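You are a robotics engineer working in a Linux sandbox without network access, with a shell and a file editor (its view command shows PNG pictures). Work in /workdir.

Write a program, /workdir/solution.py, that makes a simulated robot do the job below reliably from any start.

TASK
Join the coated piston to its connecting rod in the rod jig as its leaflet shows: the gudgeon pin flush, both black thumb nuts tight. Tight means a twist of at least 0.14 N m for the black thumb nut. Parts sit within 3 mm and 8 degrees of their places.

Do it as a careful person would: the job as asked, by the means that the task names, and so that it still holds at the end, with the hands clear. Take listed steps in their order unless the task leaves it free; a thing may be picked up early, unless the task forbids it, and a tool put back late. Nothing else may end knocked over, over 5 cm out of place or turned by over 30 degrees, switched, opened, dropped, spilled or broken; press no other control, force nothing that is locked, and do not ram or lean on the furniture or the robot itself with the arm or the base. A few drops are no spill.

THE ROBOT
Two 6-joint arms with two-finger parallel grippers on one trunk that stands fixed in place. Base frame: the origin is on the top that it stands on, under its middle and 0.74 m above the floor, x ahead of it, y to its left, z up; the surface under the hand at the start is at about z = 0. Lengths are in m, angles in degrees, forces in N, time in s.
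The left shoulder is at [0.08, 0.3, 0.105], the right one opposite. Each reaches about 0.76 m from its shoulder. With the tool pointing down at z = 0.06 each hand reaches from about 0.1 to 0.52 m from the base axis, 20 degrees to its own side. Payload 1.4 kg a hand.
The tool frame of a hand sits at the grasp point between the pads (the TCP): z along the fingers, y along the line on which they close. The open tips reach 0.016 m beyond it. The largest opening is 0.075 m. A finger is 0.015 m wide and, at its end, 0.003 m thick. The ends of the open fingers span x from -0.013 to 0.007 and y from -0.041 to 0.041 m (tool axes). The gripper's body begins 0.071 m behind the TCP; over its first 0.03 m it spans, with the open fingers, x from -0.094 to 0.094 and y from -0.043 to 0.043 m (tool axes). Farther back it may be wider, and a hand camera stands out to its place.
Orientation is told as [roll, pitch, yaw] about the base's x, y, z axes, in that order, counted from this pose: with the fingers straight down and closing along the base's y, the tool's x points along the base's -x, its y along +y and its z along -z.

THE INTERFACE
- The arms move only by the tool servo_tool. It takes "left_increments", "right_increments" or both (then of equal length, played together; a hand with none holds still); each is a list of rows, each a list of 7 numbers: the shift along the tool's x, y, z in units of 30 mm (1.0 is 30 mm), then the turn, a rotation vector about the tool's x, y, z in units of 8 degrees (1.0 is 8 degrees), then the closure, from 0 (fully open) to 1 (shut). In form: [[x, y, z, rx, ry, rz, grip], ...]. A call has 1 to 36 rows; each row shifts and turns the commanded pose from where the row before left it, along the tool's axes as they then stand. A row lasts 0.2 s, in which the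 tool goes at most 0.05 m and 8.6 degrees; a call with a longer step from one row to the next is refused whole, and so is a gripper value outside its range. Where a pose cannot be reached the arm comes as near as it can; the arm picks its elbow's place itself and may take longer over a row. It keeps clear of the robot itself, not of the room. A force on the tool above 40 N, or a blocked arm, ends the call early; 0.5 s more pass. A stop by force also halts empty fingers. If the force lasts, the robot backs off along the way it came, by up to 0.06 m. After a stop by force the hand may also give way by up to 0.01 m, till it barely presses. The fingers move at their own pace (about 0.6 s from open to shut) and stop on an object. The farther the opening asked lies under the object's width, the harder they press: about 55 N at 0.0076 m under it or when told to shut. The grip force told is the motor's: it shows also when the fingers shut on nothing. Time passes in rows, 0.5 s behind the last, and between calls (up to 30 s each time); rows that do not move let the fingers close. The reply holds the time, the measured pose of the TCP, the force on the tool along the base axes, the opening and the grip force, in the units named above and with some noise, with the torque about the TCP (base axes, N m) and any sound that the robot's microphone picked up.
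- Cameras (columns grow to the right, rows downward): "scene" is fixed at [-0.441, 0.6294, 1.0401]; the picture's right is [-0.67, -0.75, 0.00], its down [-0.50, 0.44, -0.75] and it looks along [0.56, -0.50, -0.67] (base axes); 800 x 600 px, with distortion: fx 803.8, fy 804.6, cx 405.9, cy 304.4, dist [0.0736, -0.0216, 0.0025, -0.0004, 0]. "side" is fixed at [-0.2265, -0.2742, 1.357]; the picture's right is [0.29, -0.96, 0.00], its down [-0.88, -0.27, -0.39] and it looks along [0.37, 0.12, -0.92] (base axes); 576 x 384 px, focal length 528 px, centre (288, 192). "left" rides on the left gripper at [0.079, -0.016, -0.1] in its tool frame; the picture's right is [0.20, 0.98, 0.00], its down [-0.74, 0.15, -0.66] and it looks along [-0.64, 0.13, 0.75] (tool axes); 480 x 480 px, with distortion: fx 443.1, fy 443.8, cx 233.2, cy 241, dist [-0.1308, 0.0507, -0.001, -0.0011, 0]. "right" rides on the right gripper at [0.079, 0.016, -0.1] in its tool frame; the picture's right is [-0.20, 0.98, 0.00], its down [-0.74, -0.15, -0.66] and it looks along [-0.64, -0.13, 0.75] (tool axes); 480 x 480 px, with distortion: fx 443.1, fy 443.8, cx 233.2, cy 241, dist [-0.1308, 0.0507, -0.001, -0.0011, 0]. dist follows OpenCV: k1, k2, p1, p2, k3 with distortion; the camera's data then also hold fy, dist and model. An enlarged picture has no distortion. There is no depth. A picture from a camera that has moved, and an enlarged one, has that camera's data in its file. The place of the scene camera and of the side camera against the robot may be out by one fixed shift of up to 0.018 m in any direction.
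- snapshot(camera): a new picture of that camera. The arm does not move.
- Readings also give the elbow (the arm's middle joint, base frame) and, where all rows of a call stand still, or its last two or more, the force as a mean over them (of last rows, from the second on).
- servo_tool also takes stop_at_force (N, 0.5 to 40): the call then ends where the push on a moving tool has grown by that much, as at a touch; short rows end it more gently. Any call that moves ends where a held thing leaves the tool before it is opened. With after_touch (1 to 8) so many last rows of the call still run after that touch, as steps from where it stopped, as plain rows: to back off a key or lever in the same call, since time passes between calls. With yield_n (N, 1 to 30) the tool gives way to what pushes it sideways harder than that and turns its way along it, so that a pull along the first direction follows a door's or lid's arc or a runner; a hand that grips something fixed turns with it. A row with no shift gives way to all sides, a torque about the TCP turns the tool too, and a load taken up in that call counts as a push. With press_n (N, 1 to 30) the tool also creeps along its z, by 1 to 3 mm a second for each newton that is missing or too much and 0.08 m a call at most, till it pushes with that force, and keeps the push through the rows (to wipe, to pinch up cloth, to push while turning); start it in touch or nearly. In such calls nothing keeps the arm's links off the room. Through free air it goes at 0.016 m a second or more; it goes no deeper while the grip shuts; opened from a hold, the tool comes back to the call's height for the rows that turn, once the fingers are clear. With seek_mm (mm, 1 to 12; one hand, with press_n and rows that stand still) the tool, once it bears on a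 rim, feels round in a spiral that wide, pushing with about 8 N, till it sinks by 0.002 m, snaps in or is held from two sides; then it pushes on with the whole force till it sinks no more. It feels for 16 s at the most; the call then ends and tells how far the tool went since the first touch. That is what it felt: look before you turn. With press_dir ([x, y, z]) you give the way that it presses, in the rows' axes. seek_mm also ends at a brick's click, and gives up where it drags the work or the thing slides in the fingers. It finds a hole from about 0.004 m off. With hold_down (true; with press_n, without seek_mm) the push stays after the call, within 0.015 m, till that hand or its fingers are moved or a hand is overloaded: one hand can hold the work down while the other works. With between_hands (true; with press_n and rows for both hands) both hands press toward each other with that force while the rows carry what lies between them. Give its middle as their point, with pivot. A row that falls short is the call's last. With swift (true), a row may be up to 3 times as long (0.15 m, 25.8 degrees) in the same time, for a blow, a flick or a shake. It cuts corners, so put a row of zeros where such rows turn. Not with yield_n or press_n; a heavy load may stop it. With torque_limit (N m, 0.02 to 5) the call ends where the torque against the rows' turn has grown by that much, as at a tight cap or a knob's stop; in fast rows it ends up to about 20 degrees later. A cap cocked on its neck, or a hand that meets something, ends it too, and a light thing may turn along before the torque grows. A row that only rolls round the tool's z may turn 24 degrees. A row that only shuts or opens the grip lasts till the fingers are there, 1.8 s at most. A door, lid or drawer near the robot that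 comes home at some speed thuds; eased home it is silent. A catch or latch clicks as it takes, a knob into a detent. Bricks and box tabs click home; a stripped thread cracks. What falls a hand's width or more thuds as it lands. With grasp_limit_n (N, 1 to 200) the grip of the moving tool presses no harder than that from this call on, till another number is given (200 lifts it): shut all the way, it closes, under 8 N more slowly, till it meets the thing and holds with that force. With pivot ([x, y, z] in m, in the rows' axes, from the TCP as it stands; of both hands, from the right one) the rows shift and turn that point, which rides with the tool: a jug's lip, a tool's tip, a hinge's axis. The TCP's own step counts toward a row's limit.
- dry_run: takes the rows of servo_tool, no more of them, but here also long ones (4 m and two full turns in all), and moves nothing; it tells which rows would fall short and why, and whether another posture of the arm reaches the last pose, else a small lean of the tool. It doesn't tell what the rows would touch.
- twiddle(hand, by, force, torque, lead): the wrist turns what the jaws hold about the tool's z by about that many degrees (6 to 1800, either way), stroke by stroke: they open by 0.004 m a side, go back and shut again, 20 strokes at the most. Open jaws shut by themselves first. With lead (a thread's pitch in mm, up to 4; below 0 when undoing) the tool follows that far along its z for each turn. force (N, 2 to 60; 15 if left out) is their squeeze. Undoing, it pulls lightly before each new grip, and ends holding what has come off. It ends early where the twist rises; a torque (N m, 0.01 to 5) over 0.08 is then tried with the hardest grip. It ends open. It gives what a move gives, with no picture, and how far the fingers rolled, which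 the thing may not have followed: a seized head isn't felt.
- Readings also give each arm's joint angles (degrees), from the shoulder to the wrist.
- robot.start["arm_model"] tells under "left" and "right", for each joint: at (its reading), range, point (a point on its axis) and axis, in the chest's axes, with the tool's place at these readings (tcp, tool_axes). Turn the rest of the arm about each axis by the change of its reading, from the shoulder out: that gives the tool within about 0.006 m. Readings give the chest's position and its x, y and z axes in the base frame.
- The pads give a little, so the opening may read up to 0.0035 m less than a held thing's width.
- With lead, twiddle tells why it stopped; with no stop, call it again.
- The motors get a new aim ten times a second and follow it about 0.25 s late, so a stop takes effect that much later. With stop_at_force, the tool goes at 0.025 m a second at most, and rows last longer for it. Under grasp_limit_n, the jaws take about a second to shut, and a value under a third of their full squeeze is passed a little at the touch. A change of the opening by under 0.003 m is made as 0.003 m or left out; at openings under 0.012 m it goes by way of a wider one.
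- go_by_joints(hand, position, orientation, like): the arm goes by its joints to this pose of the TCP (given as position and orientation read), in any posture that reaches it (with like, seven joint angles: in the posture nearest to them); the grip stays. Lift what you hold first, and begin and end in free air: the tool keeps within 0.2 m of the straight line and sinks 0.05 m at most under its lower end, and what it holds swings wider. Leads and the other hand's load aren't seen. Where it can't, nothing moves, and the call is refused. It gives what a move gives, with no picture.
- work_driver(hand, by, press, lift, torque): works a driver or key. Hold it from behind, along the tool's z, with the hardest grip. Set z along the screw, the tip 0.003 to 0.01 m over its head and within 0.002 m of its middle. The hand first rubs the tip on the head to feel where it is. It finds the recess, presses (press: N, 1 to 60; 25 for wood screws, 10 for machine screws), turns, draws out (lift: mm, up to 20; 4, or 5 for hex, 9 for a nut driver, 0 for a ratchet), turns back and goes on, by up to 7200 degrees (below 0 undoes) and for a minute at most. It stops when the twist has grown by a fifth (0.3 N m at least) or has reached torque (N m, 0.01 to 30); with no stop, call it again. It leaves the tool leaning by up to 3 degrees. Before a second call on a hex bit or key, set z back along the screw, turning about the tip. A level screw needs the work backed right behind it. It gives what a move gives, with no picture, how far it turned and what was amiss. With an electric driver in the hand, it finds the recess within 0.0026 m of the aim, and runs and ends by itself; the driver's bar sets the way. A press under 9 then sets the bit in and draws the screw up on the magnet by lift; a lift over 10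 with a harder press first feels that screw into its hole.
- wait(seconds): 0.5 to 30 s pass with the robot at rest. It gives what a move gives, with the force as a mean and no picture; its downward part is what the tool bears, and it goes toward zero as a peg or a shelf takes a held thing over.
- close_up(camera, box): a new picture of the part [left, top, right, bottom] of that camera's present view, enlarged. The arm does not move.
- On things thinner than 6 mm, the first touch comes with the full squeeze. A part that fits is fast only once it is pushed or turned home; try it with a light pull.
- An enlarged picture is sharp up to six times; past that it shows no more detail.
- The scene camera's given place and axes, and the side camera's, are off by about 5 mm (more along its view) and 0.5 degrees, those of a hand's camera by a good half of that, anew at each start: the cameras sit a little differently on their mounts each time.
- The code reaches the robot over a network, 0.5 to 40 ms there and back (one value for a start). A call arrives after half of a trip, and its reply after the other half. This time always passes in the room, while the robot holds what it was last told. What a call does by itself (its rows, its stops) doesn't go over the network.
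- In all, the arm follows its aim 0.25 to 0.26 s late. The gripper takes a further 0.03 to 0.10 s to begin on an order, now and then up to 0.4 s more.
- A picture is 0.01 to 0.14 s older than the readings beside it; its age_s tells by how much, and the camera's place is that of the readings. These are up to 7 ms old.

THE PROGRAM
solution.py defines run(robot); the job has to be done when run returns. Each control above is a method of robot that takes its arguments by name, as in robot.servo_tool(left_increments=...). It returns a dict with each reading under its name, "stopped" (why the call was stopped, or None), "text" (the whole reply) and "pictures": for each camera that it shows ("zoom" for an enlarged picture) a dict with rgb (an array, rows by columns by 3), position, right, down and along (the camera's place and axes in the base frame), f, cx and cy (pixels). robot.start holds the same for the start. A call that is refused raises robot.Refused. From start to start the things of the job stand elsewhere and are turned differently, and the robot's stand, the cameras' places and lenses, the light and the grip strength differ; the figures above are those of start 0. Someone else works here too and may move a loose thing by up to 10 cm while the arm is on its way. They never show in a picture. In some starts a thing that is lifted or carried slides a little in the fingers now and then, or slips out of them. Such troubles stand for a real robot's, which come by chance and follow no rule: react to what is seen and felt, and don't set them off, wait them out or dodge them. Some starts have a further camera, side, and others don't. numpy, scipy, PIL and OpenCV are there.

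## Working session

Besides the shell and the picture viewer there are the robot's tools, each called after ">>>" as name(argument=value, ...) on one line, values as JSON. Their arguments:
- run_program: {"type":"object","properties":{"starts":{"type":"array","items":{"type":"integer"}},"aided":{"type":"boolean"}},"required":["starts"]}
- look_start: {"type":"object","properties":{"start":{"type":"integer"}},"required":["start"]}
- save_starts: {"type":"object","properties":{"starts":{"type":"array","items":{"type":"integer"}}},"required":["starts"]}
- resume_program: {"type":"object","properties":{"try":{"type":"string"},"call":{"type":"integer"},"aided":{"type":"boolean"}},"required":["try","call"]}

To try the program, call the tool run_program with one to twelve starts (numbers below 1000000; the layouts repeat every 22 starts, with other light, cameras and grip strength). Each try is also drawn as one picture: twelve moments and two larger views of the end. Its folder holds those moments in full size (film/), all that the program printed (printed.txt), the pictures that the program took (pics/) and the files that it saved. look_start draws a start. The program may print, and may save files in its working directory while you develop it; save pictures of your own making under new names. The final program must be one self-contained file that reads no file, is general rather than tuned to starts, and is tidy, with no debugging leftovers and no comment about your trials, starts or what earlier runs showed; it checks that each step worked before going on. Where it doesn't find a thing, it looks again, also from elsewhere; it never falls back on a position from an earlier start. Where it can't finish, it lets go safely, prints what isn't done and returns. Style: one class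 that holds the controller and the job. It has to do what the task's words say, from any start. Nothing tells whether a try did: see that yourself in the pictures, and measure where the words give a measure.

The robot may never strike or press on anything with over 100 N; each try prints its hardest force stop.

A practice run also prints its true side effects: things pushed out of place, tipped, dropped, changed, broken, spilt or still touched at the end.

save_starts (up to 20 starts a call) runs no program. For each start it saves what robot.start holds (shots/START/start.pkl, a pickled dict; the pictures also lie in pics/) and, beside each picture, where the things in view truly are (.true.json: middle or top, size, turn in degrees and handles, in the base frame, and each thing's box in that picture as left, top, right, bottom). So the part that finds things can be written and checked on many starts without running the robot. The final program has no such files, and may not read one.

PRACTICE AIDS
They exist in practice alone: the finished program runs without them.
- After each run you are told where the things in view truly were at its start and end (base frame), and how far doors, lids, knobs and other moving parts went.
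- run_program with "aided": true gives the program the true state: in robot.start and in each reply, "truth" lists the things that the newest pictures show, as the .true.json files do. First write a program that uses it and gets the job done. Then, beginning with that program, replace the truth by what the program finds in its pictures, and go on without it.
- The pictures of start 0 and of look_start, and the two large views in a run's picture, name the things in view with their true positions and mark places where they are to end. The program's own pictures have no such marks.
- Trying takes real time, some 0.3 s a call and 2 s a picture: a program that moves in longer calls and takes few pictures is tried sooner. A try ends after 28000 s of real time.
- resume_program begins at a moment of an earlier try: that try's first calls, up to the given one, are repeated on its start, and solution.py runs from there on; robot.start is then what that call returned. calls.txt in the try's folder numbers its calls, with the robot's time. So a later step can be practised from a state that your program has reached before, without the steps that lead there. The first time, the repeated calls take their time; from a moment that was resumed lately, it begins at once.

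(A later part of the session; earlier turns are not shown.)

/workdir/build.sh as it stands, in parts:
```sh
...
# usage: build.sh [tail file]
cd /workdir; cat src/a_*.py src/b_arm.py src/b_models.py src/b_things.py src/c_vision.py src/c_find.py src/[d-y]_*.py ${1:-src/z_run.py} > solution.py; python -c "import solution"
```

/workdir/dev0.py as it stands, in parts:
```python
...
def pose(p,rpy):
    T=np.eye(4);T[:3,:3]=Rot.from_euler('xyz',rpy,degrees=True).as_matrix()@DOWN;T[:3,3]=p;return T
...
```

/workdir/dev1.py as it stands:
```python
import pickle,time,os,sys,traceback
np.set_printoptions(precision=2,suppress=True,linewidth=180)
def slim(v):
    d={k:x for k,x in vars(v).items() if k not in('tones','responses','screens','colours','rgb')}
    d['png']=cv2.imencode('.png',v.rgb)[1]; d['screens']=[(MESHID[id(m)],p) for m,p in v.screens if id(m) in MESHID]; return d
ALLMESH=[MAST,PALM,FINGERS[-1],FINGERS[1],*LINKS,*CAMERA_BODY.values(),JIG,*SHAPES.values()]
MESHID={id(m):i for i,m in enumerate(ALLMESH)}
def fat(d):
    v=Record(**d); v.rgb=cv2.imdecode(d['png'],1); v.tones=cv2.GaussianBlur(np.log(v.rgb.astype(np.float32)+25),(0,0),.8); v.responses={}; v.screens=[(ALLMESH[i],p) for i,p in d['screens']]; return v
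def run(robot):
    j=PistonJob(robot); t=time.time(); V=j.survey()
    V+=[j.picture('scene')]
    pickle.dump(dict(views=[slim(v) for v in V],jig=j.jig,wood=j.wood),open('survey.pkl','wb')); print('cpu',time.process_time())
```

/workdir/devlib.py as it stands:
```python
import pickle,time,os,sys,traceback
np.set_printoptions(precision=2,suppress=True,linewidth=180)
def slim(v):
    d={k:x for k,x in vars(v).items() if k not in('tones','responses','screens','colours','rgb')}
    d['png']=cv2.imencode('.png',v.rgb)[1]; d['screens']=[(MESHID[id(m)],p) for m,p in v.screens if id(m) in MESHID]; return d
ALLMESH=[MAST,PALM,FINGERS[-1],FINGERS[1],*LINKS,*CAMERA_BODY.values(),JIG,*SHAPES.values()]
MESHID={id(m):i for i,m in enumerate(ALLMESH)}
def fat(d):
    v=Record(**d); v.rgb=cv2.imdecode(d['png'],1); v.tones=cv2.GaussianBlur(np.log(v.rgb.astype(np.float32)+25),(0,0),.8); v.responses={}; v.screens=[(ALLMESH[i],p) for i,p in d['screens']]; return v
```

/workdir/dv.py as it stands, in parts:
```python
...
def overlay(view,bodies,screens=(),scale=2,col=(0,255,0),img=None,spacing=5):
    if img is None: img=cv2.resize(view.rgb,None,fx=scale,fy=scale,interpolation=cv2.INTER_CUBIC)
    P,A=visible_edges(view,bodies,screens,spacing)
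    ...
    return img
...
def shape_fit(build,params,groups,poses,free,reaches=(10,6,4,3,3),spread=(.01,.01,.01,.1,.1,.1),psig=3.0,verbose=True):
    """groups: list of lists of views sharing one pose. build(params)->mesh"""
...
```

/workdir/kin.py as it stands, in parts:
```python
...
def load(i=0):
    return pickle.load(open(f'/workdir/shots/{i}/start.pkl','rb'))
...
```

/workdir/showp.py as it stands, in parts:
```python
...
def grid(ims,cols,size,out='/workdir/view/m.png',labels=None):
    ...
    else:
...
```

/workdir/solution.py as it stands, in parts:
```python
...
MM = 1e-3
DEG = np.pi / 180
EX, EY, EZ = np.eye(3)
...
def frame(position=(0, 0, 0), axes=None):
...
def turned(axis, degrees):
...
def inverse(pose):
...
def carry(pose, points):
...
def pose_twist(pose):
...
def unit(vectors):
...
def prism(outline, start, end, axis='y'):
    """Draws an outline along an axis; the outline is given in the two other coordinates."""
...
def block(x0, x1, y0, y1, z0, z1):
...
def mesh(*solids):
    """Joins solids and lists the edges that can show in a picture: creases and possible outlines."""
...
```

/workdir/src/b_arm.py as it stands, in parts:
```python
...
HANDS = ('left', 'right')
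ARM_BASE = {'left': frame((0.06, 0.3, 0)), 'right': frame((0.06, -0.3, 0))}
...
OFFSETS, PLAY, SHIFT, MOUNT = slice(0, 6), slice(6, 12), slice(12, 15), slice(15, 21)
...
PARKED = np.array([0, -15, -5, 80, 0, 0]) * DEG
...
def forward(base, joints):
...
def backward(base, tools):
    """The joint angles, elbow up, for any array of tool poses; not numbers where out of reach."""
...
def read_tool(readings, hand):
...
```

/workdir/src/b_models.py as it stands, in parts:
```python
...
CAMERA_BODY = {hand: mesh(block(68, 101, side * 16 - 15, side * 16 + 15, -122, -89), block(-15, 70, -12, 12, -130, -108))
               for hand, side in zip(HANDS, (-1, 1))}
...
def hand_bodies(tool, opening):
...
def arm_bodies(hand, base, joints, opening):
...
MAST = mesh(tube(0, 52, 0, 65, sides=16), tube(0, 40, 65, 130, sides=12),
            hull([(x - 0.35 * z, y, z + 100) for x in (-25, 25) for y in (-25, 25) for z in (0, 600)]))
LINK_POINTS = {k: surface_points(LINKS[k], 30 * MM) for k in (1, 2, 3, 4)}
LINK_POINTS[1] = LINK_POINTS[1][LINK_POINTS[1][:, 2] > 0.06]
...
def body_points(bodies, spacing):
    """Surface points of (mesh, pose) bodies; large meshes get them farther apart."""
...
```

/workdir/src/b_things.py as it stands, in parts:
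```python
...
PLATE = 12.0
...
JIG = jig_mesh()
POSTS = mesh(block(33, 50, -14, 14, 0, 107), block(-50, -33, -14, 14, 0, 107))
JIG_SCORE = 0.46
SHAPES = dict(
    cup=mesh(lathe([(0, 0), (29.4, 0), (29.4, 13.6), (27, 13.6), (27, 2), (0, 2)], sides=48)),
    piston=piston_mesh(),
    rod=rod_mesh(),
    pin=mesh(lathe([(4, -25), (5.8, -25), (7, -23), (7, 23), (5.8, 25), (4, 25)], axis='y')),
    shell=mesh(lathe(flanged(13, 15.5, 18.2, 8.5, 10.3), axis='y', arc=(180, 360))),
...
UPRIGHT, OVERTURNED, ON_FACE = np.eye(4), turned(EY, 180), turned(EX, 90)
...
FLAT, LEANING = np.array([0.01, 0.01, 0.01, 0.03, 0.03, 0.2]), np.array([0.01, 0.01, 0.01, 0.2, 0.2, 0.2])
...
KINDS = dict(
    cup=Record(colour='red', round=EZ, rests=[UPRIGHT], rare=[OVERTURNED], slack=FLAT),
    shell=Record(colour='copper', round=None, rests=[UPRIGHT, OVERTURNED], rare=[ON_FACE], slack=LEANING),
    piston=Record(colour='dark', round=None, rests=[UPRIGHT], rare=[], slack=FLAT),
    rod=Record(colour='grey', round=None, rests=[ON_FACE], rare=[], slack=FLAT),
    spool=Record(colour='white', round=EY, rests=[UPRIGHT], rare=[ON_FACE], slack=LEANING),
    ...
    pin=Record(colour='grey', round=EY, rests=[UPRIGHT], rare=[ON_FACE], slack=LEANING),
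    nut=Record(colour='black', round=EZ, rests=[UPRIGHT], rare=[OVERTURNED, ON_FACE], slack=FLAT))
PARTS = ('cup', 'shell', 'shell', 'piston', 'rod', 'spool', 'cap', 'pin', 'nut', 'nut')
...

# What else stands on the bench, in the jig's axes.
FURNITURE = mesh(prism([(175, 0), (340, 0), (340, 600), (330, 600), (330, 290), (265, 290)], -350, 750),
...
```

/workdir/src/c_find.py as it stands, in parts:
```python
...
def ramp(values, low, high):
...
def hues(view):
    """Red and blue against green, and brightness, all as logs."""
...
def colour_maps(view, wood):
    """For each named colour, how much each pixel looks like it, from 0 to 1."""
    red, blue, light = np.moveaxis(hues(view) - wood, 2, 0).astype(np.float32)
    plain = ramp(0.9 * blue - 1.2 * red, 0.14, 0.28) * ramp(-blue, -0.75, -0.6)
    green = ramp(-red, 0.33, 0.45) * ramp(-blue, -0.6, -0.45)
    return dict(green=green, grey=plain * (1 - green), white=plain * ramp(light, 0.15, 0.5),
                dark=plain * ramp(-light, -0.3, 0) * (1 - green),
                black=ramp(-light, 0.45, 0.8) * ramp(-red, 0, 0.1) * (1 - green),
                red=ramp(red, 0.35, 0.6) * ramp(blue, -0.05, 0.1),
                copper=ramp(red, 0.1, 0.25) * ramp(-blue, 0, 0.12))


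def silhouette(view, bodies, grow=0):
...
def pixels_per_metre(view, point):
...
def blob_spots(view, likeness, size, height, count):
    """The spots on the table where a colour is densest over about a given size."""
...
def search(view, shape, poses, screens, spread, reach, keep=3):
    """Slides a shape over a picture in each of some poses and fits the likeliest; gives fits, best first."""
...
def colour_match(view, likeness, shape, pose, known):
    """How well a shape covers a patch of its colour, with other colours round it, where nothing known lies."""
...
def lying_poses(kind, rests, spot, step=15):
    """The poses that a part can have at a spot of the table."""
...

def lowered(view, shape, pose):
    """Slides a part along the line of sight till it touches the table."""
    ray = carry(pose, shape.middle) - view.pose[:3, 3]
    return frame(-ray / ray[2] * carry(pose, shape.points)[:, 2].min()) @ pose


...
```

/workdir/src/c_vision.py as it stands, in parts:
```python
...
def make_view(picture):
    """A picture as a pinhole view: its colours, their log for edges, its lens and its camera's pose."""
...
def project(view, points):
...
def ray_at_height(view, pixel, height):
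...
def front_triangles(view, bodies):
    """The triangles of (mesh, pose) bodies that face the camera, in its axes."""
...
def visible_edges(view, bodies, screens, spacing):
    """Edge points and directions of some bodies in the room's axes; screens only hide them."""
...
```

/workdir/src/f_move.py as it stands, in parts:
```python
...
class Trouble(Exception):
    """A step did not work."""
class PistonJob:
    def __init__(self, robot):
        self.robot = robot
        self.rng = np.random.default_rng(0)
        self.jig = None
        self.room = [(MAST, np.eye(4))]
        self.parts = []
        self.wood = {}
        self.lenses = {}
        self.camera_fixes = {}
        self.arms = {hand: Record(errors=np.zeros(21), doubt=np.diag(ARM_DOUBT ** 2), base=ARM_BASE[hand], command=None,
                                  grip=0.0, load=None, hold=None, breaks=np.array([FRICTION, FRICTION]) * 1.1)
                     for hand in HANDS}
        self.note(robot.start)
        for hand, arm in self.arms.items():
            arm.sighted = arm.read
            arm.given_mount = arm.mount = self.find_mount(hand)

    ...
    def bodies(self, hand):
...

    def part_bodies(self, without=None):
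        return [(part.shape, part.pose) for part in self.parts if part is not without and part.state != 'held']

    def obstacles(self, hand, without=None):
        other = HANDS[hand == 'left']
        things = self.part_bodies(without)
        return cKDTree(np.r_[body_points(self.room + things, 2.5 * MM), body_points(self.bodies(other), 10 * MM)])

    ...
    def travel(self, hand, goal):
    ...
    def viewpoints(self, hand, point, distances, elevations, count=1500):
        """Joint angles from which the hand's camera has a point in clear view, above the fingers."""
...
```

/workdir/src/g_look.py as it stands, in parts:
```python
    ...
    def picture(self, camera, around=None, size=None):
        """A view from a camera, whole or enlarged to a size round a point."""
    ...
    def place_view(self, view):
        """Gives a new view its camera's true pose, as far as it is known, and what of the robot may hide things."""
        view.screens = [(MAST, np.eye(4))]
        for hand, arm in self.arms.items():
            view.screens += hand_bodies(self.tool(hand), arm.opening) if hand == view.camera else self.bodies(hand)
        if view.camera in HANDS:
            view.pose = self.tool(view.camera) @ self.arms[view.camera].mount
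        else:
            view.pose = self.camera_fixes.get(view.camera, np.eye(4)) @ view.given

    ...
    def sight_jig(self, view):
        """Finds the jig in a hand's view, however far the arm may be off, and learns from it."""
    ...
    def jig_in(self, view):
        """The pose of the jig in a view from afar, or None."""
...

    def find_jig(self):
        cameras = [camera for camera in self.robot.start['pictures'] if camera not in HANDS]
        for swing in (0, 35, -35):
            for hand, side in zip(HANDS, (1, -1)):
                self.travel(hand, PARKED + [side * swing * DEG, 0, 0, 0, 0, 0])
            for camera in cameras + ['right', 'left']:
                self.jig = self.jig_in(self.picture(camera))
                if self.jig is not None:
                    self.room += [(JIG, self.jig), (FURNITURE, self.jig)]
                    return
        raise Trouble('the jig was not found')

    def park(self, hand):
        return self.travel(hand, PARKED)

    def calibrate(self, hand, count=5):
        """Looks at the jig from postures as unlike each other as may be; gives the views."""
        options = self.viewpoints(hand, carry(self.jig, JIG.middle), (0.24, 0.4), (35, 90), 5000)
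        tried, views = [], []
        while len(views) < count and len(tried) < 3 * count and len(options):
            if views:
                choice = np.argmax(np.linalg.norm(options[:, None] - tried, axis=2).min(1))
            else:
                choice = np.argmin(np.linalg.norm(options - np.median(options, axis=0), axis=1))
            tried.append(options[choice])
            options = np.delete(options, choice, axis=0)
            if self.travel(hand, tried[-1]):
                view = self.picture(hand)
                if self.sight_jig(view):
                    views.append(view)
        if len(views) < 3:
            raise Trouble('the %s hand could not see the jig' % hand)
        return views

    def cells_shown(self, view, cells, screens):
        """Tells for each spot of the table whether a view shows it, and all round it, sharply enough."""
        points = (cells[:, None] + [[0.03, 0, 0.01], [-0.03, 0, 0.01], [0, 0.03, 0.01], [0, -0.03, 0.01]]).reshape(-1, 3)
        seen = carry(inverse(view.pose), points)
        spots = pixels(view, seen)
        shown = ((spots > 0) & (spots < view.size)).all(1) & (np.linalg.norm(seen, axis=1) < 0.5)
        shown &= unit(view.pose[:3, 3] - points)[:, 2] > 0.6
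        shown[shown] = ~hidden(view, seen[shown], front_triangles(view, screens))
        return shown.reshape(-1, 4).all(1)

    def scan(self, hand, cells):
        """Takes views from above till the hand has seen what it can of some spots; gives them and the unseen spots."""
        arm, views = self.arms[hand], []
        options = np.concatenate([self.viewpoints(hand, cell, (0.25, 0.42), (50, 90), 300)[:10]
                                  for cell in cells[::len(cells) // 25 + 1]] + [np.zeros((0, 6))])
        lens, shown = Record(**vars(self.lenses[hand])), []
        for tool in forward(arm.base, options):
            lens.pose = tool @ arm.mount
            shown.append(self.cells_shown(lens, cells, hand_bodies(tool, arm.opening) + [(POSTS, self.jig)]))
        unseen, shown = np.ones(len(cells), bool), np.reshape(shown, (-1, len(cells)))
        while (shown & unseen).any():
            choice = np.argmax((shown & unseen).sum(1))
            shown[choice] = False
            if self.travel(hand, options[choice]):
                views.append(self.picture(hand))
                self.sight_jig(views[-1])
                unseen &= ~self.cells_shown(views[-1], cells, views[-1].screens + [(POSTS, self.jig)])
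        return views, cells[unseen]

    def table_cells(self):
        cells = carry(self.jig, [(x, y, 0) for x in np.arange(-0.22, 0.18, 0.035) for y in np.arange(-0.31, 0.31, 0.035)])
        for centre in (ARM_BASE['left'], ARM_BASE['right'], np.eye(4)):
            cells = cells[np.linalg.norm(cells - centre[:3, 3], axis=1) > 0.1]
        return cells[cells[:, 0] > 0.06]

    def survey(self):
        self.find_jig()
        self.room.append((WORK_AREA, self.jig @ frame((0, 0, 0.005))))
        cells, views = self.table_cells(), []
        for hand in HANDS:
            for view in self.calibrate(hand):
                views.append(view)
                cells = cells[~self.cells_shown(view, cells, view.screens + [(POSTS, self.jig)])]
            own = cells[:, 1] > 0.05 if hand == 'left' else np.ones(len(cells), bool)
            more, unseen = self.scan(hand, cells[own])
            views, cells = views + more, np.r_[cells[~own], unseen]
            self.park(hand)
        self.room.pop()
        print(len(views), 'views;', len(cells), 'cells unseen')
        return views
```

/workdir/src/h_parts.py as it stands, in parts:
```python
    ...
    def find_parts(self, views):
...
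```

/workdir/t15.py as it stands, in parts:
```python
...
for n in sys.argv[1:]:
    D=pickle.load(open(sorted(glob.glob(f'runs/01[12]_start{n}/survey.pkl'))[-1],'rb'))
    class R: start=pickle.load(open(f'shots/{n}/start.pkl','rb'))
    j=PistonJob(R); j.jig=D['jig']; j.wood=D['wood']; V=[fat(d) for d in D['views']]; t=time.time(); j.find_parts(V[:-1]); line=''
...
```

```bash
cd /workdir; cat > t16.py <<'EOF'
import sys,glob; from solution import *; from showp import grid
exec(open('t15.py').read().split('ims=[]')[0])
ims=[]
for n in sys.argv[1:]:
    D=pickle.load(open(sorted(glob.glob(f'runs/01[12]_start{n}/survey.pkl'))[-1],'rb'))
    class R: start=pickle.load(open(f'shots/{n}/start.pkl','rb'))
    j=PistonJob(R); j.jig=D['jig']; j.wood=D['wood']; V=[fat(d) for d in D['views']][:-1]; j.find_parts(V)
    X,Y=np.meshgrid(np.linspace(.2,-.28,480),np.linspace(.4,-.36,760),indexing='ij'); G=carry(j.jig,np.stack([X,Y,0*X+.008],-1)); best=np.zeros(X.shape); im=np.zeros(X.shape+(3,),np.uint8)
    for v in V:
        uv=project(v,G).astype(np.float32); q=unit(v.pose[:3,3]-G)[...,2]*cv2.remap((~v.covered).astype(np.float32),uv,None,0)
        m=q>best; im[m]=cv2.remap(v.rgb,uv,None,1)[m]; best[m]=q[m]
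    for p in j.parts:
        x,y,_=carry(inverse(j.jig)@p.pose,p.shape.middle); c=(int(400-y*1e3),int(200-x*1e3)); cv2.circle(im,c,int(p.shape.radius*1e3),(0,255,0)); cv2.putText(im,'%s %.2f'%(p.kind,p.score),(c[0]-20,c[1]+32),0,.4,(0,255,255))
    ims.append(im)
grid(ims,2,760,labels=sys.argv[1:])
EOF
python t16.py 0 2 3 8
```

```text
(no output)
```

View /workdir/view/m.png

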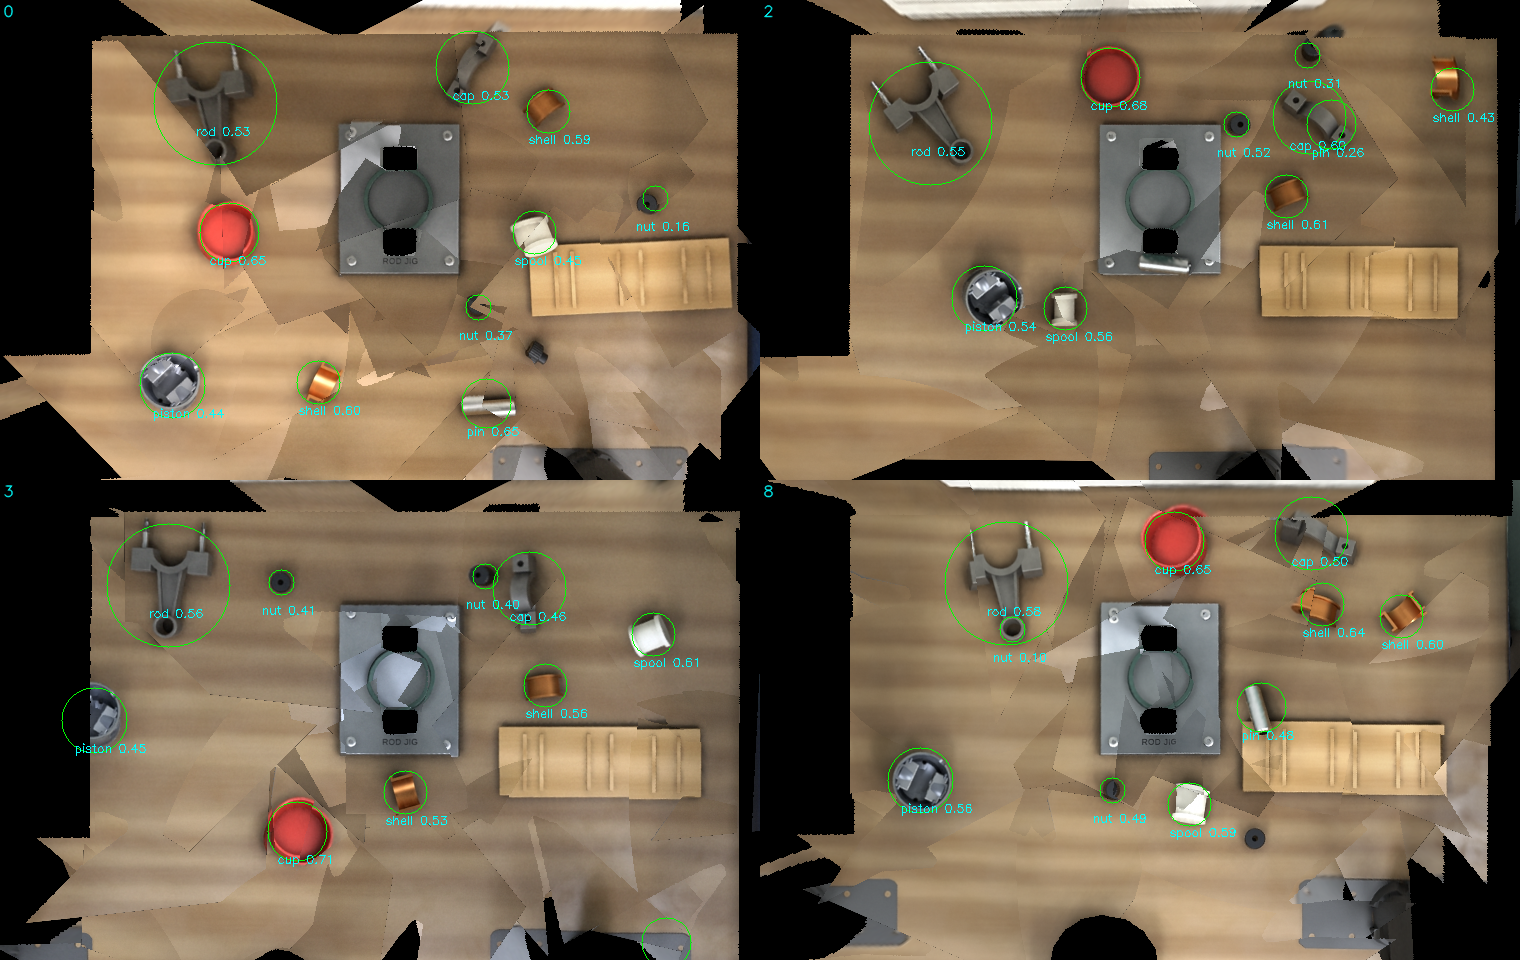

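```bash
cd /workdir; cat > t17.py <<'EOF'
from dv import *
J=pickle.load(open('jigs.pkl','rb'))
def bl(p):
    g=Record(**p); return mesh(prism([(0,0),(g.dx,g.h),(g.dx+1.5,g.h),(1.5,0)],-g.w,g.w))
def bt(p):
    g=Record(**p); return mesh(block(-g.a,g.a,-g.b,g.b,0,g.h))
s=pickle.load(open('shots/0/start.pkl','rb')); v=make_view(s['pictures']['scene'])
A,B=ray_at_height(v,(307,308),0),ray_at_height(v,(464,226),0); print(A,B)
for z in(.2,.22,.24,.26): print(z,ray_at_height(v,(248,161),z),ray_at_height(v,(418,90),z))
p=dict(w=175,h=235,dx=100); G=[];T0=[];ims=[]
for i in (0,1,4,6,7,9,13,14,17,19):
    s=pickle.load(open(f'shots/{i}/start.pkl','rb')); v=make_view(s['pictures']['scene'])
    v.screens=sum((arm_bodies(h,ARM_BASE[h],backward(ARM_BASE[h],read_tool(s,h)),.075) for h in HANDS),[])
    f=search(v,bl(p),[J[i]@frame((.195,y,0))@turned(EZ,a) for y in(-.08,0,.08) for a in(-6,-3,0,3,6)],[],FLAT,.05)[0]; G.append([v]); T0.append(f.pose)
p,T=shape_fit(bl,p,G,T0,list(p),(14,10,8,6,4,3),spread=(.02,.02,.002,.003,.003,.1),psig=20)
for g,t,i in zip(G,T,(0,1,4,6,7,9,13,14,17,19)): print(i,pose_twist(inverse(J[i])@t)*[1e3,1e3,1e3,57,57,57])
ims+=[overlay(G[k][0],[(bl(p),T[k])],scale=1) for k in(0,5)]
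p=dict(a=35,b=100,h=8); G=[];T0=[]
for n in (0,2,3,8,12,16):
    D=pickle.load(open(sorted(glob.glob(f'runs/01[12]_start{n}/survey.pkl'))[-1],'rb')); V=[fat(d) for d in D['views']][:-1]; T=D['jig']@frame((-.083,-.2,0))
    V=sorted(V,key=lambda v:-len(visible_edges(v,[(bt(p),T)],[],5)[0]))[:4]
    for v in V:
        f=search(v,bt(p),[T@turned(EZ,a) for a in(-4,0,4)],[],FLAT*[1,1,.1,.2,.2,1],.04)[0]
        if f.score>.4: G.append([v]); T0.append(lowered(v,bt(p),f.pose)); print(n,'%.2f'%f.score,pose_twist(inverse(D['jig'])@T0[-1])*[1e3,1e3,1e3,57,57,57]) if v is V[0] else 0
p,T=shape_fit(bt,p,G,T0,list(p),(8,6,4,3),spread=(.02,.02,.001,.003,.003,.1),psig=5)
ims+=[overlay(G[0][0],[(bt(p),T[0])],scale=1)]
grid(ims,3,600)
EOF
python t17.py
```

```text
[0.545 0.002 0.   ] [ 0.531 -0.412  0.   ]
0.2 [ 0.778 -0.048  0.2  ] [ 0.775 -0.497  0.2  ]
0.22 [ 0.749 -0.032  0.22 ] [ 0.746 -0.47   0.22 ]
0.24 [ 0.72  -0.016  0.24 ] [ 0.717 -0.443  0.24 ]
0.26 [0.691 0.    0.26 ] [ 0.688 -0.416  0.26 ]
score 0.53 w=176.38(0.37) h=227.44(0.88) dx=115.29(1.26)
0 [230.825 -84.414  33.871  -0.71    2.902  -0.67 ]
1 [233.185  84.913  16.334  -1.106   0.457   1.397]
4 [164.152  18.509  46.808   1.17    3.639   1.983]
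6 [220.962 -17.238  35.22   -2.546   2.787   3.323]
7 [225.139 -19.119  34.03   -1.204   0.288  -0.885]
9 [215.966  55.475  34.062  -1.188   1.059   0.693]
13 [246.456  -9.084  32.808  -0.375  -0.37   -1.377]
14 [158.812  35.843  36.502  -0.741   2.301   0.505]
17 [233.108  -5.133  39.46   -0.59    4.297   0.577]
19 [214.335  52.706  20.82   -1.163   2.74   -0.692]
0 0.66 [ -76.326 -225.989    0.179    0.022    0.215    2.908]
2 0.84 [ -81.443 -202.449    0.297   -0.153   -0.047    0.004]
3 0.85 [ -82.033 -199.62     0.113   -0.062    0.006    0.055]
8 0.73 [ -81.149 -187.924    0.379   -0.084    0.374   -0.404]
12 0.71 [ -82.558 -204.714    0.445   -0.241    0.036   -0.338]
16 0.53 [ -85.354 -213.824    0.223   -0.084   -0.13    -2.944]
score 0.71 a=35.46(0.06) b=101.51(0.16) h=6.84(0.23)
```

View /workdir/view/m.png

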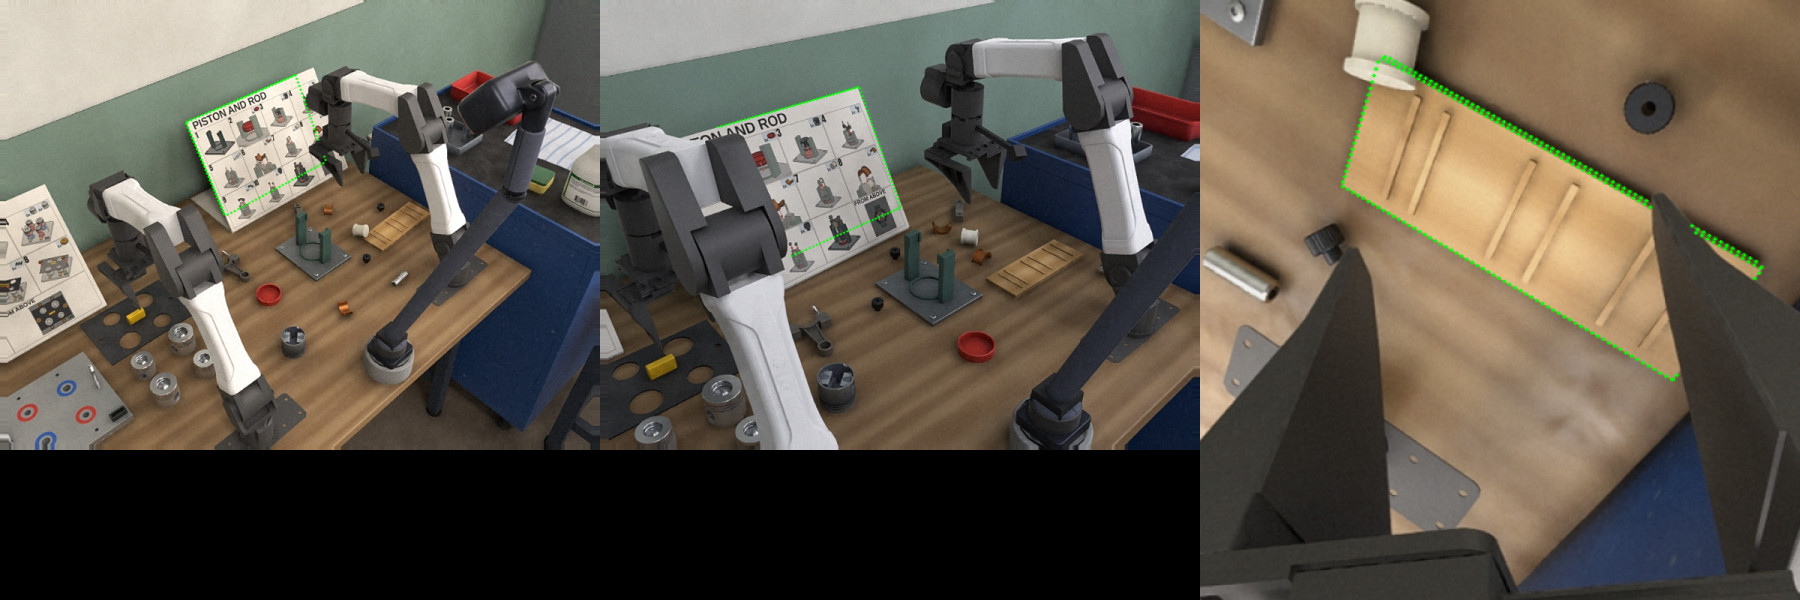

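```bash
cd /workdir
python - <<'EOF'
s=open('src/b_things.py').read()
a=s.index("# What else stands")
s=s[:a]+'''# What else stands on the bench: the leaflet and the tray, and in the jig's axes the trolley, the wall and other work.
LEAFLET = mesh(prism([(0, 0), (148, 260), (150, 260), (2, 0)], -208, 208))
TRAY = mesh(block(-35.5, 35.5, -101.5, 101.5, 0, 7))
FURNITURE = mesh(block(-400, 380, -600, -348, -20, 130), block(370, 380, -600, 750, 0, 600),
                 block(-130, 175, 345, 600, 0, 50), prism([(175, 0), (370, 0), (323, 260)], 350, 750))
LEAFLET_ZONE = mesh(prism([(175, 0), (370, 0), (323, 260)], -350, 350))
WORK_AREA = mesh(block(-280, 230, -345, 335, 0, 45))
'''
s=s.replace("JIG_SCORE = 0.46\n","JIG_SCORE, PART_SCORE = 0.46, 0.33\n")
s=s.replace("rare=[OVERTURNED, ON_FACE], slack=FLAT))","rare=[OVERTURNED, ON_FACE], slack=LEANING))")
open('src/b_things.py','w').write(s)
s=open('src/b_models.py').read()
s=s.replace("LINK_POINTS = {","BASE_PLATE = mesh(block(-37, 37, -100, 100, 0, 5))\nLINK_POINTS = {",1)
open('src/b_models.py','w').write(s)
s=open('src/c_find.py').read()
s=s.replace("black=ramp(-light, 0.45, 0.8) * ramp(-red, 0, 0.1) * (1 - green),","black=ramp(-light, 0.25, 0.6) * ramp(0.9 * blue - 1.2 * red, 0.1, 0.24) * (1 - green),")
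a=s.index("def lowered")
s=s[:a]+'''def lowered(view, shape, pose, floor=0.0):
    """Slides a part along the line of sight till it touches a floor."""
    ray = carry(pose, shape.middle) - view.pose[:3, 3]
    return frame(ray / ray[2] * (floor - carry(pose, shape.points)[:, 2].min())) @ pose


def part_fits(view, kind, poses, reach, keep):
    """Fits of a kind of part to a prepared view, scored by edges and colour, best first."""
    shape = SHAPES[kind]
    fits = search(view, shape, poses, [], KINDS[kind].slack, reach, keep)
    for result in fits:
        result.score *= max(colour_match(view, view.colours[KINDS[kind].colour], shape, result.pose, view.known), 0)
    return sorted(fits, key=lambda each: -each.score)


def standing_out(view, scale):
    """How much each pixel differs in brightness from those about 15 mm round it."""
    light = cv2.resize(view.rgb.mean(2).astype(np.uint8), None, fx=500 / scale, fy=500 / scale, interpolation=cv2.INTER_AREA)
    usual = cv2.resize(cv2.medianBlur(light, 17), view.rgb.shape[1::-1])
    differs = ramp(np.abs(hues(view)[..., 2] - np.log(usual + 8.0)), 0.06, 0.16).astype(np.float32)
    return cv2.morphologyEx(differs, cv2.MORPH_CLOSE, np.ones((int(scale * 4 * MM) | 1,) * 2))
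'''
open('src/c_find.py','w').write(s)
s=open('src/f_move.py').read()
s=s.replace("        self.room = [(MAST, np.eye(4))]\n","        self.room = {}\n")
s=s.replace("body_points(self.room + things, 2.5 * MM)","body_points([*self.room.values(), *self.trunk(), *things], 2.5 * MM)")
s=s.replace("    def part_bodies(self","""    def trunk(self):
        shift = np.mean([arm.errors[SHIFT] for arm in self.arms.values()], axis=0)
        return [(MAST, frame(shift))] + [(BASE_PLATE, arm.base) for arm in self.arms.values()]

    def part_bodies(self""")
open('src/f_move.py','w').write(s)
s=open('src/g_look.py').read()
s=s.replace("""        view.screens = [(MAST, np.eye(4))]
        for hand, arm in self.arms.items():
            view.screens += hand_bodies(self.tool(hand), arm.opening) if hand == view.camera else self.bodies(hand)
""","""        view.screens = self.trunk() + [(shape, pose) for hand in HANDS for shape, pose in self.bodies(hand)
                                       if shape is not CAMERA_BODY.get(view.camera)]
""")
a=s.index("    def find_jig(self)"); b=s.index("    def park")
s=s[:a]+'''    def find_jig(self):
        for swing in (0, 35, -35):
            for hand, side in zip(HANDS, (1, -1)):
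                self.travel(hand, PARKED + [side * swing * DEG, 0, 0, 0, 0, 0])
            for camera in self.fixed_cameras + ['right', 'left']:
                view = self.picture(camera)
                self.jig = self.jig_in(view)
                if self.jig is not None:
                    self.room.update(jig=(JIG, self.jig), furniture=(FURNITURE, self.jig), leaflet=(LEAFLET_ZONE, self.jig))
                    return view
        raise Trouble('the jig was not found')

    def find_leaflet(self, view):
        """Narrows the zone that the arms keep out of down to the leaflet itself, if the view shows it."""
        poses = [self.jig @ frame((0.2, y, 0)) @ turned(EZ, yaw) for y in (-0.1, 0, 0.1) for yaw in range(-8, 9, 2)]
        white = colour_maps(view, self.wood[view.camera])['white']
        covered = silhouette(view, view.screens, 4)
        fits = search(view, LEAFLET, poses, [], FLAT * [1, 1, 0.1, 0.2, 0.2, 1], 0.06, 6)
        scores = [each.score * colour_match(view, white, LEAFLET, each.pose, covered) for each in fits]
        best = fits[np.argmax(scores)]
        self.debug = max(scores), best.score, pose_twist(inverse(self.jig) @ best.pose) * [1e3, 1e3, 1e3, 57, 57, 57]
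        if max(scores) > 0.25 and abs(best.pose[2, 3]) < 0.015:
            self.room['leaflet'] = (LEAFLET, lowered(view, LEAFLET, best.pose))

    def find_tray(self, view):
        usual = self.jig @ frame((-0.082, -0.205, 0))
        if 'tray' not in self.room and len(visible_edges(view, [(TRAY, usual)], [], 4)[0]) > 150:
            best = search(view, TRAY, [usual @ turned(EZ, yaw) for yaw in range(-6, 7, 3)], [], FLAT, 0.04)[0]
            if best.score > 0.5:
                self.room['tray'] = (TRAY, lowered(view, TRAY, best.pose))

'''+s[b:]
a=s.index("    def calibrate"); b=s.index("    def cells_shown")
s=s[:a]+'''    def calibrating_views(self, hand, count=5):
        """Looks at the jig from postures as unlike each other as may be, view by view."""
        options = self.viewpoints(hand, carry(self.jig, JIG.middle), (0.24, 0.4), (35, 90), 5000)
        tried, good = [], 0
        while good < count and len(tried) < 3 * count and len(options):
            if good:
                choice = np.argmax(np.linalg.norm(options[:, None] - tried, axis=2).min(1))
            else:
                choice = np.argmin(np.linalg.norm(options - np.median(options, axis=0), axis=1))
            tried.append(options[choice])
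            options = np.delete(options, choice, axis=0)
            if self.travel(hand, tried[-1]):
                view = self.picture(hand)
                if self.sight_jig(view):
                    good += 1
                    if good > 1:
                        yield view
        if good < 3:
            raise Trouble('the %s hand could not see the jig' % hand)

'''+s[b:]
a=s.index("    def scan"); b=s.index("    def table_cells")
s=s[:a]+'''    def scanning_views(self, hand, cells):
        """Takes views from above, one by one, till the hand has seen what it can of some spots of the table."""
        arm = self.arms[hand]
        options = np.concatenate([self.viewpoints(hand, cell, (0.25, 0.42), (50, 90), 300)[:10]
                                  for cell in cells[::len(cells) // 25 + 1]] + [np.zeros((0, 6))])
        lens, shown = Record(**vars(self.lenses[hand])), np.zeros((len(options), len(cells)), bool)
        for k, tool in enumerate(forward(arm.base, options)):
            lens.pose = tool @ arm.mount
            shown[k] = self.cells_shown(lens, cells, hand_bodies(tool, arm.opening))
        while shown.any():
            choice = np.argmax(shown.sum(1))
            shown[choice] = False
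            if self.travel(hand, options[choice]):
                view = self.picture(hand)
                self.sight_jig(view)
                shown &= ~self.cells_shown(view, cells, view.screens)
                yield view

'''+s[b:]
s=s.replace("front_triangles(view, screens))\n        return shown","front_triangles(view, screens + [(POSTS, self.jig)]))\n        return shown")
s=s.replace("np.arange(-0.22, 0.18, 0.035) for y in np.arange(-0.31, 0.31, 0.035)","np.arange(-0.23, 0.2, 0.035) for y in np.arange(-0.32, 0.32, 0.035)")
a=s.index("    def survey"); s=s[:a].rstrip()+'\n'
open('src/g_look.py','w').write(s)
s=open('src/f_move.py').read()
s=s.replace("        self.camera_fixes = {}\n","        self.camera_fixes = {}\n        self.fixed_cameras = [camera for camera in robot.start['pictures'] if camera not in HANDS]\n")
open('src/f_move.py','w').write(s)
EOF
cat > src/h_parts.py <<'EOF'

    # ------------------------------------------------------------ finding the parts

    def prepare(self, view, without=None):
        """Adds to a view its colours, and marks the pixels that show known things."""
        view.screens = view.screens + [(POSTS, self.jig)]
        view.colours = colour_maps(view, self.wood[view.camera])
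        known = silhouette(view, view.screens + [self.room['furniture']] + self.part_bodies(without), 3)
        if self.room['leaflet'][0] is LEAFLET:
            known |= silhouette(view, [self.room['leaflet']], 3)
        plate = silhouette(view, [(JIG, self.jig)], 2) & ~known
        lines = np.zeros(plate.shape, np.uint8)
        if plate.any():
            scale = pixels_per_metre(view, self.jig[:3, 3])
            for spot in project(view, visible_edges(view, [(JIG, self.jig)], [], 2)[0]):
                cv2.circle(lines, spot.round().astype(int), int(2 * MM * scale) + 1, 1, -1)
            differs = standing_out(view, scale) * (lines == 0)
            for colour in ('grey', 'dark', 'black', 'white'):
                view.colours[colour][plate] *= differs[plate]
        view.known = known
        for likeness in view.colours.values():
            likeness *= ~known

    def grounded(self, view, shape, pose):
        """A fitted pose, slid along the line of sight onto the table, or onto the plate or tray if it lies there."""
        floors = [0.0]
        for name, height in (('jig', PLATE * MM), ('tray', 7 * MM)):
            if name in self.room:
                support, place = self.room[name]
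                if (np.abs(carry(inverse(place) @ pose, shape.middle)[:2]) < support.points[:, :2].max(0)).all():
                    floors.append(height)
        lowest = carry(pose, shape.points)[:, 2].min()
        return lowered(view, shape, pose, min(floors, key=lambda floor: abs(floor - lowest)))

    def missing(self):
        kinds = list(PARTS)
        for part in self.parts:
            kinds.remove(part.kind)
        return kinds

    def candidates(self, view, kind, rests):
        """Fits of a kind of part at those spots of the work area where a view shows its colour."""
        shape, found = SHAPES[kind], []
        likeness = view.colours[KINDS[kind].colour] * silhouette(view, [(WORK_AREA, self.jig)])
        for spot in blob_spots(view, likeness, shape.radius, shape.radius / 2, 5):
            found += part_fits(view, kind, lying_poses(kind, rests, spot), 0.7 * shape.radius, 2)[:1]
        return sorted((each for each in found if each.score > 0.15), key=lambda each: -each.score)

    def identify(self, camera, kind, rests, pose):
        """Enlarges a supposed part; gives its pose if it is one."""
        shape = SHAPES[kind]
        middle = carry(pose, shape.middle)
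        view = self.picture(camera, middle, 2 * shape.radius + 0.025)
        self.prepare(view)
        best = part_fits(view, kind, [pose] + lying_poses(kind, rests, middle), 0.01, 4)[0]
        self.zooms.append((kind, best.score, best.pose, view))
        return self.grounded(view, shape, best.pose) if best.score > PART_SCORE else None

    def examine(self, view, thorough=False):
        """Adds to the list those missing parts that a new view shows."""
        self.find_tray(view)
        self.prepare(view)
        for kind in self.missing():
            rests = KINDS[kind].rests + KINDS[kind].rare * thorough
            for candidate in self.candidates(view, kind, rests)[:2]:
                pose = self.identify(view.camera, kind, rests, candidate.pose)
                if pose is not None:
                    self.parts.append(Record(kind=kind, shape=SHAPES[kind], pose=pose, state='loose'))
                    self.prepare(view)
                    break

    def scan(self, hand, cells, thorough):
        """Looks for the missing parts at some spots of the table; gives the spots that were not seen."""
        if self.missing() and len(cells):
            for view in self.scanning_views(hand, cells):
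                cells = cells[~self.cells_shown(view, cells, view.screens)]
                self.examine(view, thorough)
                if not self.missing():
                    break
        return cells

    def survey(self):
        """Finds the jig, learns both arms' errors from it and finds the parts."""
        self.find_leaflet(self.find_jig())
        print('leaflet', self.debug)
        self.room['unseen'] = (WORK_AREA, self.jig)
        cells = self.table_cells()
        for hand in HANDS:
            for view in self.calibrating_views(hand):
                cells = cells[~self.cells_shown(view, cells, view.screens)]
                self.examine(view)
            near = cells[:, 1] > (0.05 if hand == 'left' else -1)
            cells = np.r_[cells[~near], self.scan(hand, cells[near], False)]
            self.park(hand)
        self.recover()
        del self.room['unseen']

    def recover(self):
        """Looks all over the table for the missing parts, in any turn that they can lie in."""
        cells = self.table_cells()
        for hand in HANDS[::-1]:
            if self.missing():
                cells = self.scan(hand, cells, True)
                self.park(hand)
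EOF
cat devlib.py - > dev1.py <<'EOF'
def run(robot):
    j=PistonJob(robot); j.zooms=[]; j.survey()
    print(j.missing(),list(j.room),' '.join('%s%.2f'%(k[:3],s) for k,s,_,_ in j.zooms))
    pickle.dump(dict(zooms=[(k,s,T,slim(v)) for k,s,T,v in j.zooms],jig=j.jig,wood=j.wood,parts=[(p.kind,p.pose) for p in j.parts]),open('survey.pkl','wb')); print('cpu',time.process_time())
EOF
sed -i "s/'screens','colours','rgb')/'screens','colours','rgb','known')/; s/JIG,\*SHAPES.values()\]/JIG,*SHAPES.values(),POSTS,BASE_PLATE]/" devlib.py dev1.py; ./build.sh dev1.py
```

```text
(no output)
```

>>> run_program(starts=[0,1,2,3,4,8,10,12,14,16,17,19])

```text
start 0: the program ran to its end; ended at 188 s after 74 calls; force stops 0; side effects: none; picture: runs/013_start0/film.png
truly, at the start (base frame, m): 
truly, at the end (base frame, m): 
leaflet (np.float64(0.658803899907289), np.float64(0.873782775692927), array([ 192.43, -106.92,    6.17,   -0.26,    0.09,   -0.49]))
jig right 0.49 185
[] ['jig', 'furniture', 'leaflet', 'tray'] cup0.56 she0.39 she0.26 rod0.36 spo0.33 cap0.24 pin0.23 nut0.32 nut0.32 she0.38 cap0.32 pin0.21 nut0.13 nut0.12 nut0.12 nut0.08 pis0.43 pin0.32 pin0.28 cap0.58 nut0.33 nut0.43 pin0.11 pin0.15 pin0.30 pin0.12 nut0.40 pin0.41
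cpu 71.854670243

start 1: the program ran to its end; ended at 157 s after 64 calls; force stops 0; side effects: none; picture: runs/013_start1/film.png
truly, at the start (base frame, m): 
truly, at the end (base frame, m): 
leaflet (np.float64(0.5686342880719005), np.float64(0.7966517149265518), array([180.34,  60.51,   2.22,  -0.07,  -0.24,   2.77]))
[] ['jig', 'furniture', 'leaflet', 'tray'] she0.55 she0.48 rod0.43 spo0.27 spo0.30 cap0.42 pin0.23 pin0.15 cup0.36 pis0.50 pin0.32 pin0.19 pin0.23 pin0.28 pin0.38 spo0.63 nut0.44 nut0.30 nut0.49
cpu 74.54521361

start 2: the program ran to its end; ended at 412 s after 151 calls; force stops 0; side effects: none; picture: runs/013_start2/film.png
truly, at the start (base frame, m): 
truly, at the end (base frame, m): 
leaflet (np.float64(0.5800284126231253), np.float64(0.7427412943194788), array([175.49,  52.63,  13.61,   0.84,  -0.1 ,   2.98]))
jig right 0.40 893
jig right 0.31 208
jig right 0.44 206
jig right 0.52 158
[] ['jig', 'furniture', 'leaflet', 'tray'] cap0.17 pin0.12 she0.31 she0.30 she0.31 she0.30 cup0.60 she0.36 spo0.52 cap0.46 pin0.18 pin0.16 nut0.37 nut0.33 pin0.23 pin0.17 pis0.36 pin0.17 rod0.42 pin0.18 pin0.07 she0.34 pin0.31 pin0.30 pin0.24 pin0.28 pin0.14 pin0.22 pin0.23 pin0.23 pin0.22 pin0.17 pin0.16 pin0.29 pin0.21 pin0.16 pin0.27 pin0.14 pin0.20 pin0.19 pin0.18 pin0.17 pin0.12 pin0.23 pin0.23 pin0.35
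cpu 105.54051034

start 3: the simulator could not run this start; take another

start 4: the program ran to its end; ended at 149 s after 71 calls; force stops 0; side effects: none; picture: runs/013_start4/film.png
truly, at the start (base frame, m): 
truly, at the end (base frame, m): 
leaflet (np.float64(0.4971545894340799), np.float64(0.8303542916925589), array([199.35,  16.68,  -2.76,   0.01,   0.23,   0.34]))
jig right 0.42 216
[] ['jig', 'furniture', 'leaflet', 'tray'] she0.46 she0.43 pis0.27 rod0.48 cap0.57 pin0.32 pin0.18 nut0.30 nut0.29 pis0.32 pis0.30 pin0.31 pin0.13 nut0.26 nut0.24 nut0.28 nut0.24 cup0.28 pin0.36 nut0.29 nut0.29 nut0.29 nut0.28 pis0.48 nut0.55 spo0.41 nut0.46 cup0.72
cpu 77.368473898

start 8: the program ran to its end; ended at 176 s after 56 calls; force stops 0; side effects: none; picture: runs/013_start8/film.png
truly, at the start (base frame, m): 
truly, at the end (base frame, m): 
leaflet (np.float64(0.3046363152539265), np.float64(0.7659317711833715), array([199.73,   3.04,  -2.91,  -0.  ,  -0.01,  -0.12]))
[] ['jig', 'furniture', 'leaflet', 'tray'] cup0.60 she0.53 rod0.51 spo0.45 cap0.53 pin0.39 nut0.43 she0.41 pis0.40 nut0.63
cpu 88.18167261

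start 10: the program ran to its end; ended at 123 s after 62 calls; force stops 0; side effects: none; picture: runs/013_start10/film.png
truly, at the start (base frame, m): 
truly, at the end (base frame, m): 
leaflet (np.float64(0.4934553502822426), np.float64(0.8023018673415911), array([184.96,  49.53,  12.9 ,  -0.06,  -0.24,   2.81]))
[] ['jig', 'furniture', 'leaflet'] cup0.65 she0.57 she0.38 spo0.32 spo0.37 cap0.48 pin0.35 nut0.32 nut0.31 nut0.30 nut0.32 nut0.23 nut0.29 nut0.27 nut0.26 pis0.23 pis0.20 nut0.22 nut0.23 pis0.44 rod0.56 nut0.30 nut0.25 nut0.29 nut0.33 nut0.35
cpu 74.005918037

start 12: the program ran to its end; ended at 176 s after 74 calls; force stops 0; side effects: none; picture: runs/013_start12/film.png
truly, at the start (base frame, m): 
truly, at the end (base frame, m): 
leaflet (np.float64(0.2928384479844824), np.float64(0.8294731143122107), array([191.15, -14.2 ,  11.58,   0.05,   0.09,   0.77]))
[] ['jig', 'furniture', 'leaflet', 'tray'] she0.43 she0.14 she0.17 spo0.18 spo0.24 cap0.50 pin0.10 nut0.42 cup0.31 pis0.51 spo0.25 spo0.26 pin0.16 pin0.19 nut0.24 nut0.04 rod0.41 pin0.17 pin0.16 nut0.26 pin0.16 pin0.16 she0.37 spo0.47 pin0.39 nut0.40 cup0.61
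cpu 79.087134913

start 14: the program ran to its end; ended at 406 s after 167 calls; force stops 0; side effects: none; picture: runs/013_start14/film.png
truly, at the start (base frame, m): 
truly, at the end (base frame, m): 
leaflet (np.float64(0.438517525015411), np.float64(0.8480646813747967), array([200.26,  13.99,  -4.82,   0.07,   0.09,   0.18]))
jig right 0.37 796
jig right 0.31 250
['pin'] ['jig', 'furniture', 'leaflet', 'tray'] she0.59 she0.31 spo0.18 spo0.20 cap0.40 pin0.22 pin0.09 nut0.50 nut0.41 cup0.61 spo0.24 pin0.26 pin0.16 rod0.55 spo0.28 spo0.25 pin0.26 pin0.28 pis0.43 pin0.29 pin0.19 she0.35 spo0.35 pin0.30 pin0.24 pin0.20 pin0.19 pin0.27 pin0.22 pin0.18 pin0.19 pin0.21 pin0.17 pin0.25 pin0.23 pin0.28 pin0.17 pin0.08 pin0.14 pin0.17 pin0.13 pin0.16 pin0.17 pin0.20 pin0.20 pin0.20 pin0.30 pin0.28 pin0.29 pin0.27
cpu 113.594830099

start 16: the program ran to its end; ended at 164 s after 61 calls; force stops 0; side effects: none; picture: runs/013_start16/film.png
truly, at the start (base frame, m): 
truly, at the end (base frame, m): 
leaflet (np.float64(0.5323497765133927), np.float64(0.7492909892455705), array([198.59,   2.89,   5.29,  -0.95,   0.29,  -0.74]))
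[] ['jig', 'furniture', 'leaflet', 'tray'] she0.51 pis0.40 rod0.39 cap0.48 nut0.38 nut0.21 nut0.21 cup0.62 pin0.19 pin0.17 she0.54 pin0.14 pin0.47 nut0.41 spo0.53
cpu 75.741476833

start 17: the simulator could not run this start; take another

start 19: the program ran to its end; ended at 476 s after 177 calls; force stops 0; side effects: none; picture: runs/013_start19/film.png
truly, at the start (base frame, m): 
truly, at the end (base frame, m): 
leaflet (np.float64(0.44304404697450717), np.float64(0.7486297689543622), array([159.76,  42.71,  11.42,  -0.07,  -0.25,  -0.91]))
['nut'] ['jig', 'furniture', 'leaflet', 'tray'] cup0.31 cup0.31 she0.44 she0.41 spo0.26 spo0.28 cap0.60 pin0.15 pin0.13 nut0.20 nut0.24 nut0.21 nut0.21 cup0.54 spo0.27 spo0.26 pin0.13 nut0.32 nut0.30 nut0.25 nut0.30 nut0.28 nut0.27 pis0.46 rod0.55 pin0.19 pin0.18 pin0.21 nut0.09 nut0.07 pin0.23 pin0.26 spo0.39 pin0.16 pin0.19 pin0.29 pin0.29 nut0.39 nut0.29 nut0.32 nut0.11 nut0.10 pin0.45 nut0.24 nut0.15 nut0.24 nut0.17 nut0.16 nut0.25 nut0.33 nut0.33 nut0.16
cpu 116.281071247
```

```bash
cd /workdir; ls runs/013_start3 runs/013_start17; cat runs/013_start3/printed.txt | tail -5; cat > t18.py <<'EOF'
from dv import *
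ims=[];lab=[]; kinds=sys.argv[1].split(','); lo,hi=map(float,sys.argv[2:4]); N=int(sys.argv[4])
Z=[(f.split('start')[1].split('/')[0],)+z for f in sorted(glob.glob('runs/013_*/survey.pkl')) for z in pickle.load(open(f,'rb'))['zooms']]
for kind in kinds:
    S=sorted([z for z in Z if z[1]==kind and lo<z[2]<hi],key=lambda z:-z[2])
    for k in np.linspace(0,len(S)-1,N).astype(int):
        n,_,s,T,d=S[k]; v=fat(d); ims.append(overlay(v,[(SHAPES[kind],T)],scale=1,spacing=9)); lab.append('%s %s %.2f'%(n,kind,s))
grid(ims,N,1760//N,labels=lab)
EOF
python t18.py pin,nut,spool,shell 0.24 1 8
```

```text
runs/013_start17:
pics
printed.txt
solution.py

runs/013_start3:
pics
printed.txt
solution.py
leaflet (np.float64(0.34525079542469383), np.float64(0.8215332964258132), array([199.75,   7.72,   8.97,   0.07,   0.07,  -0.25]))
```

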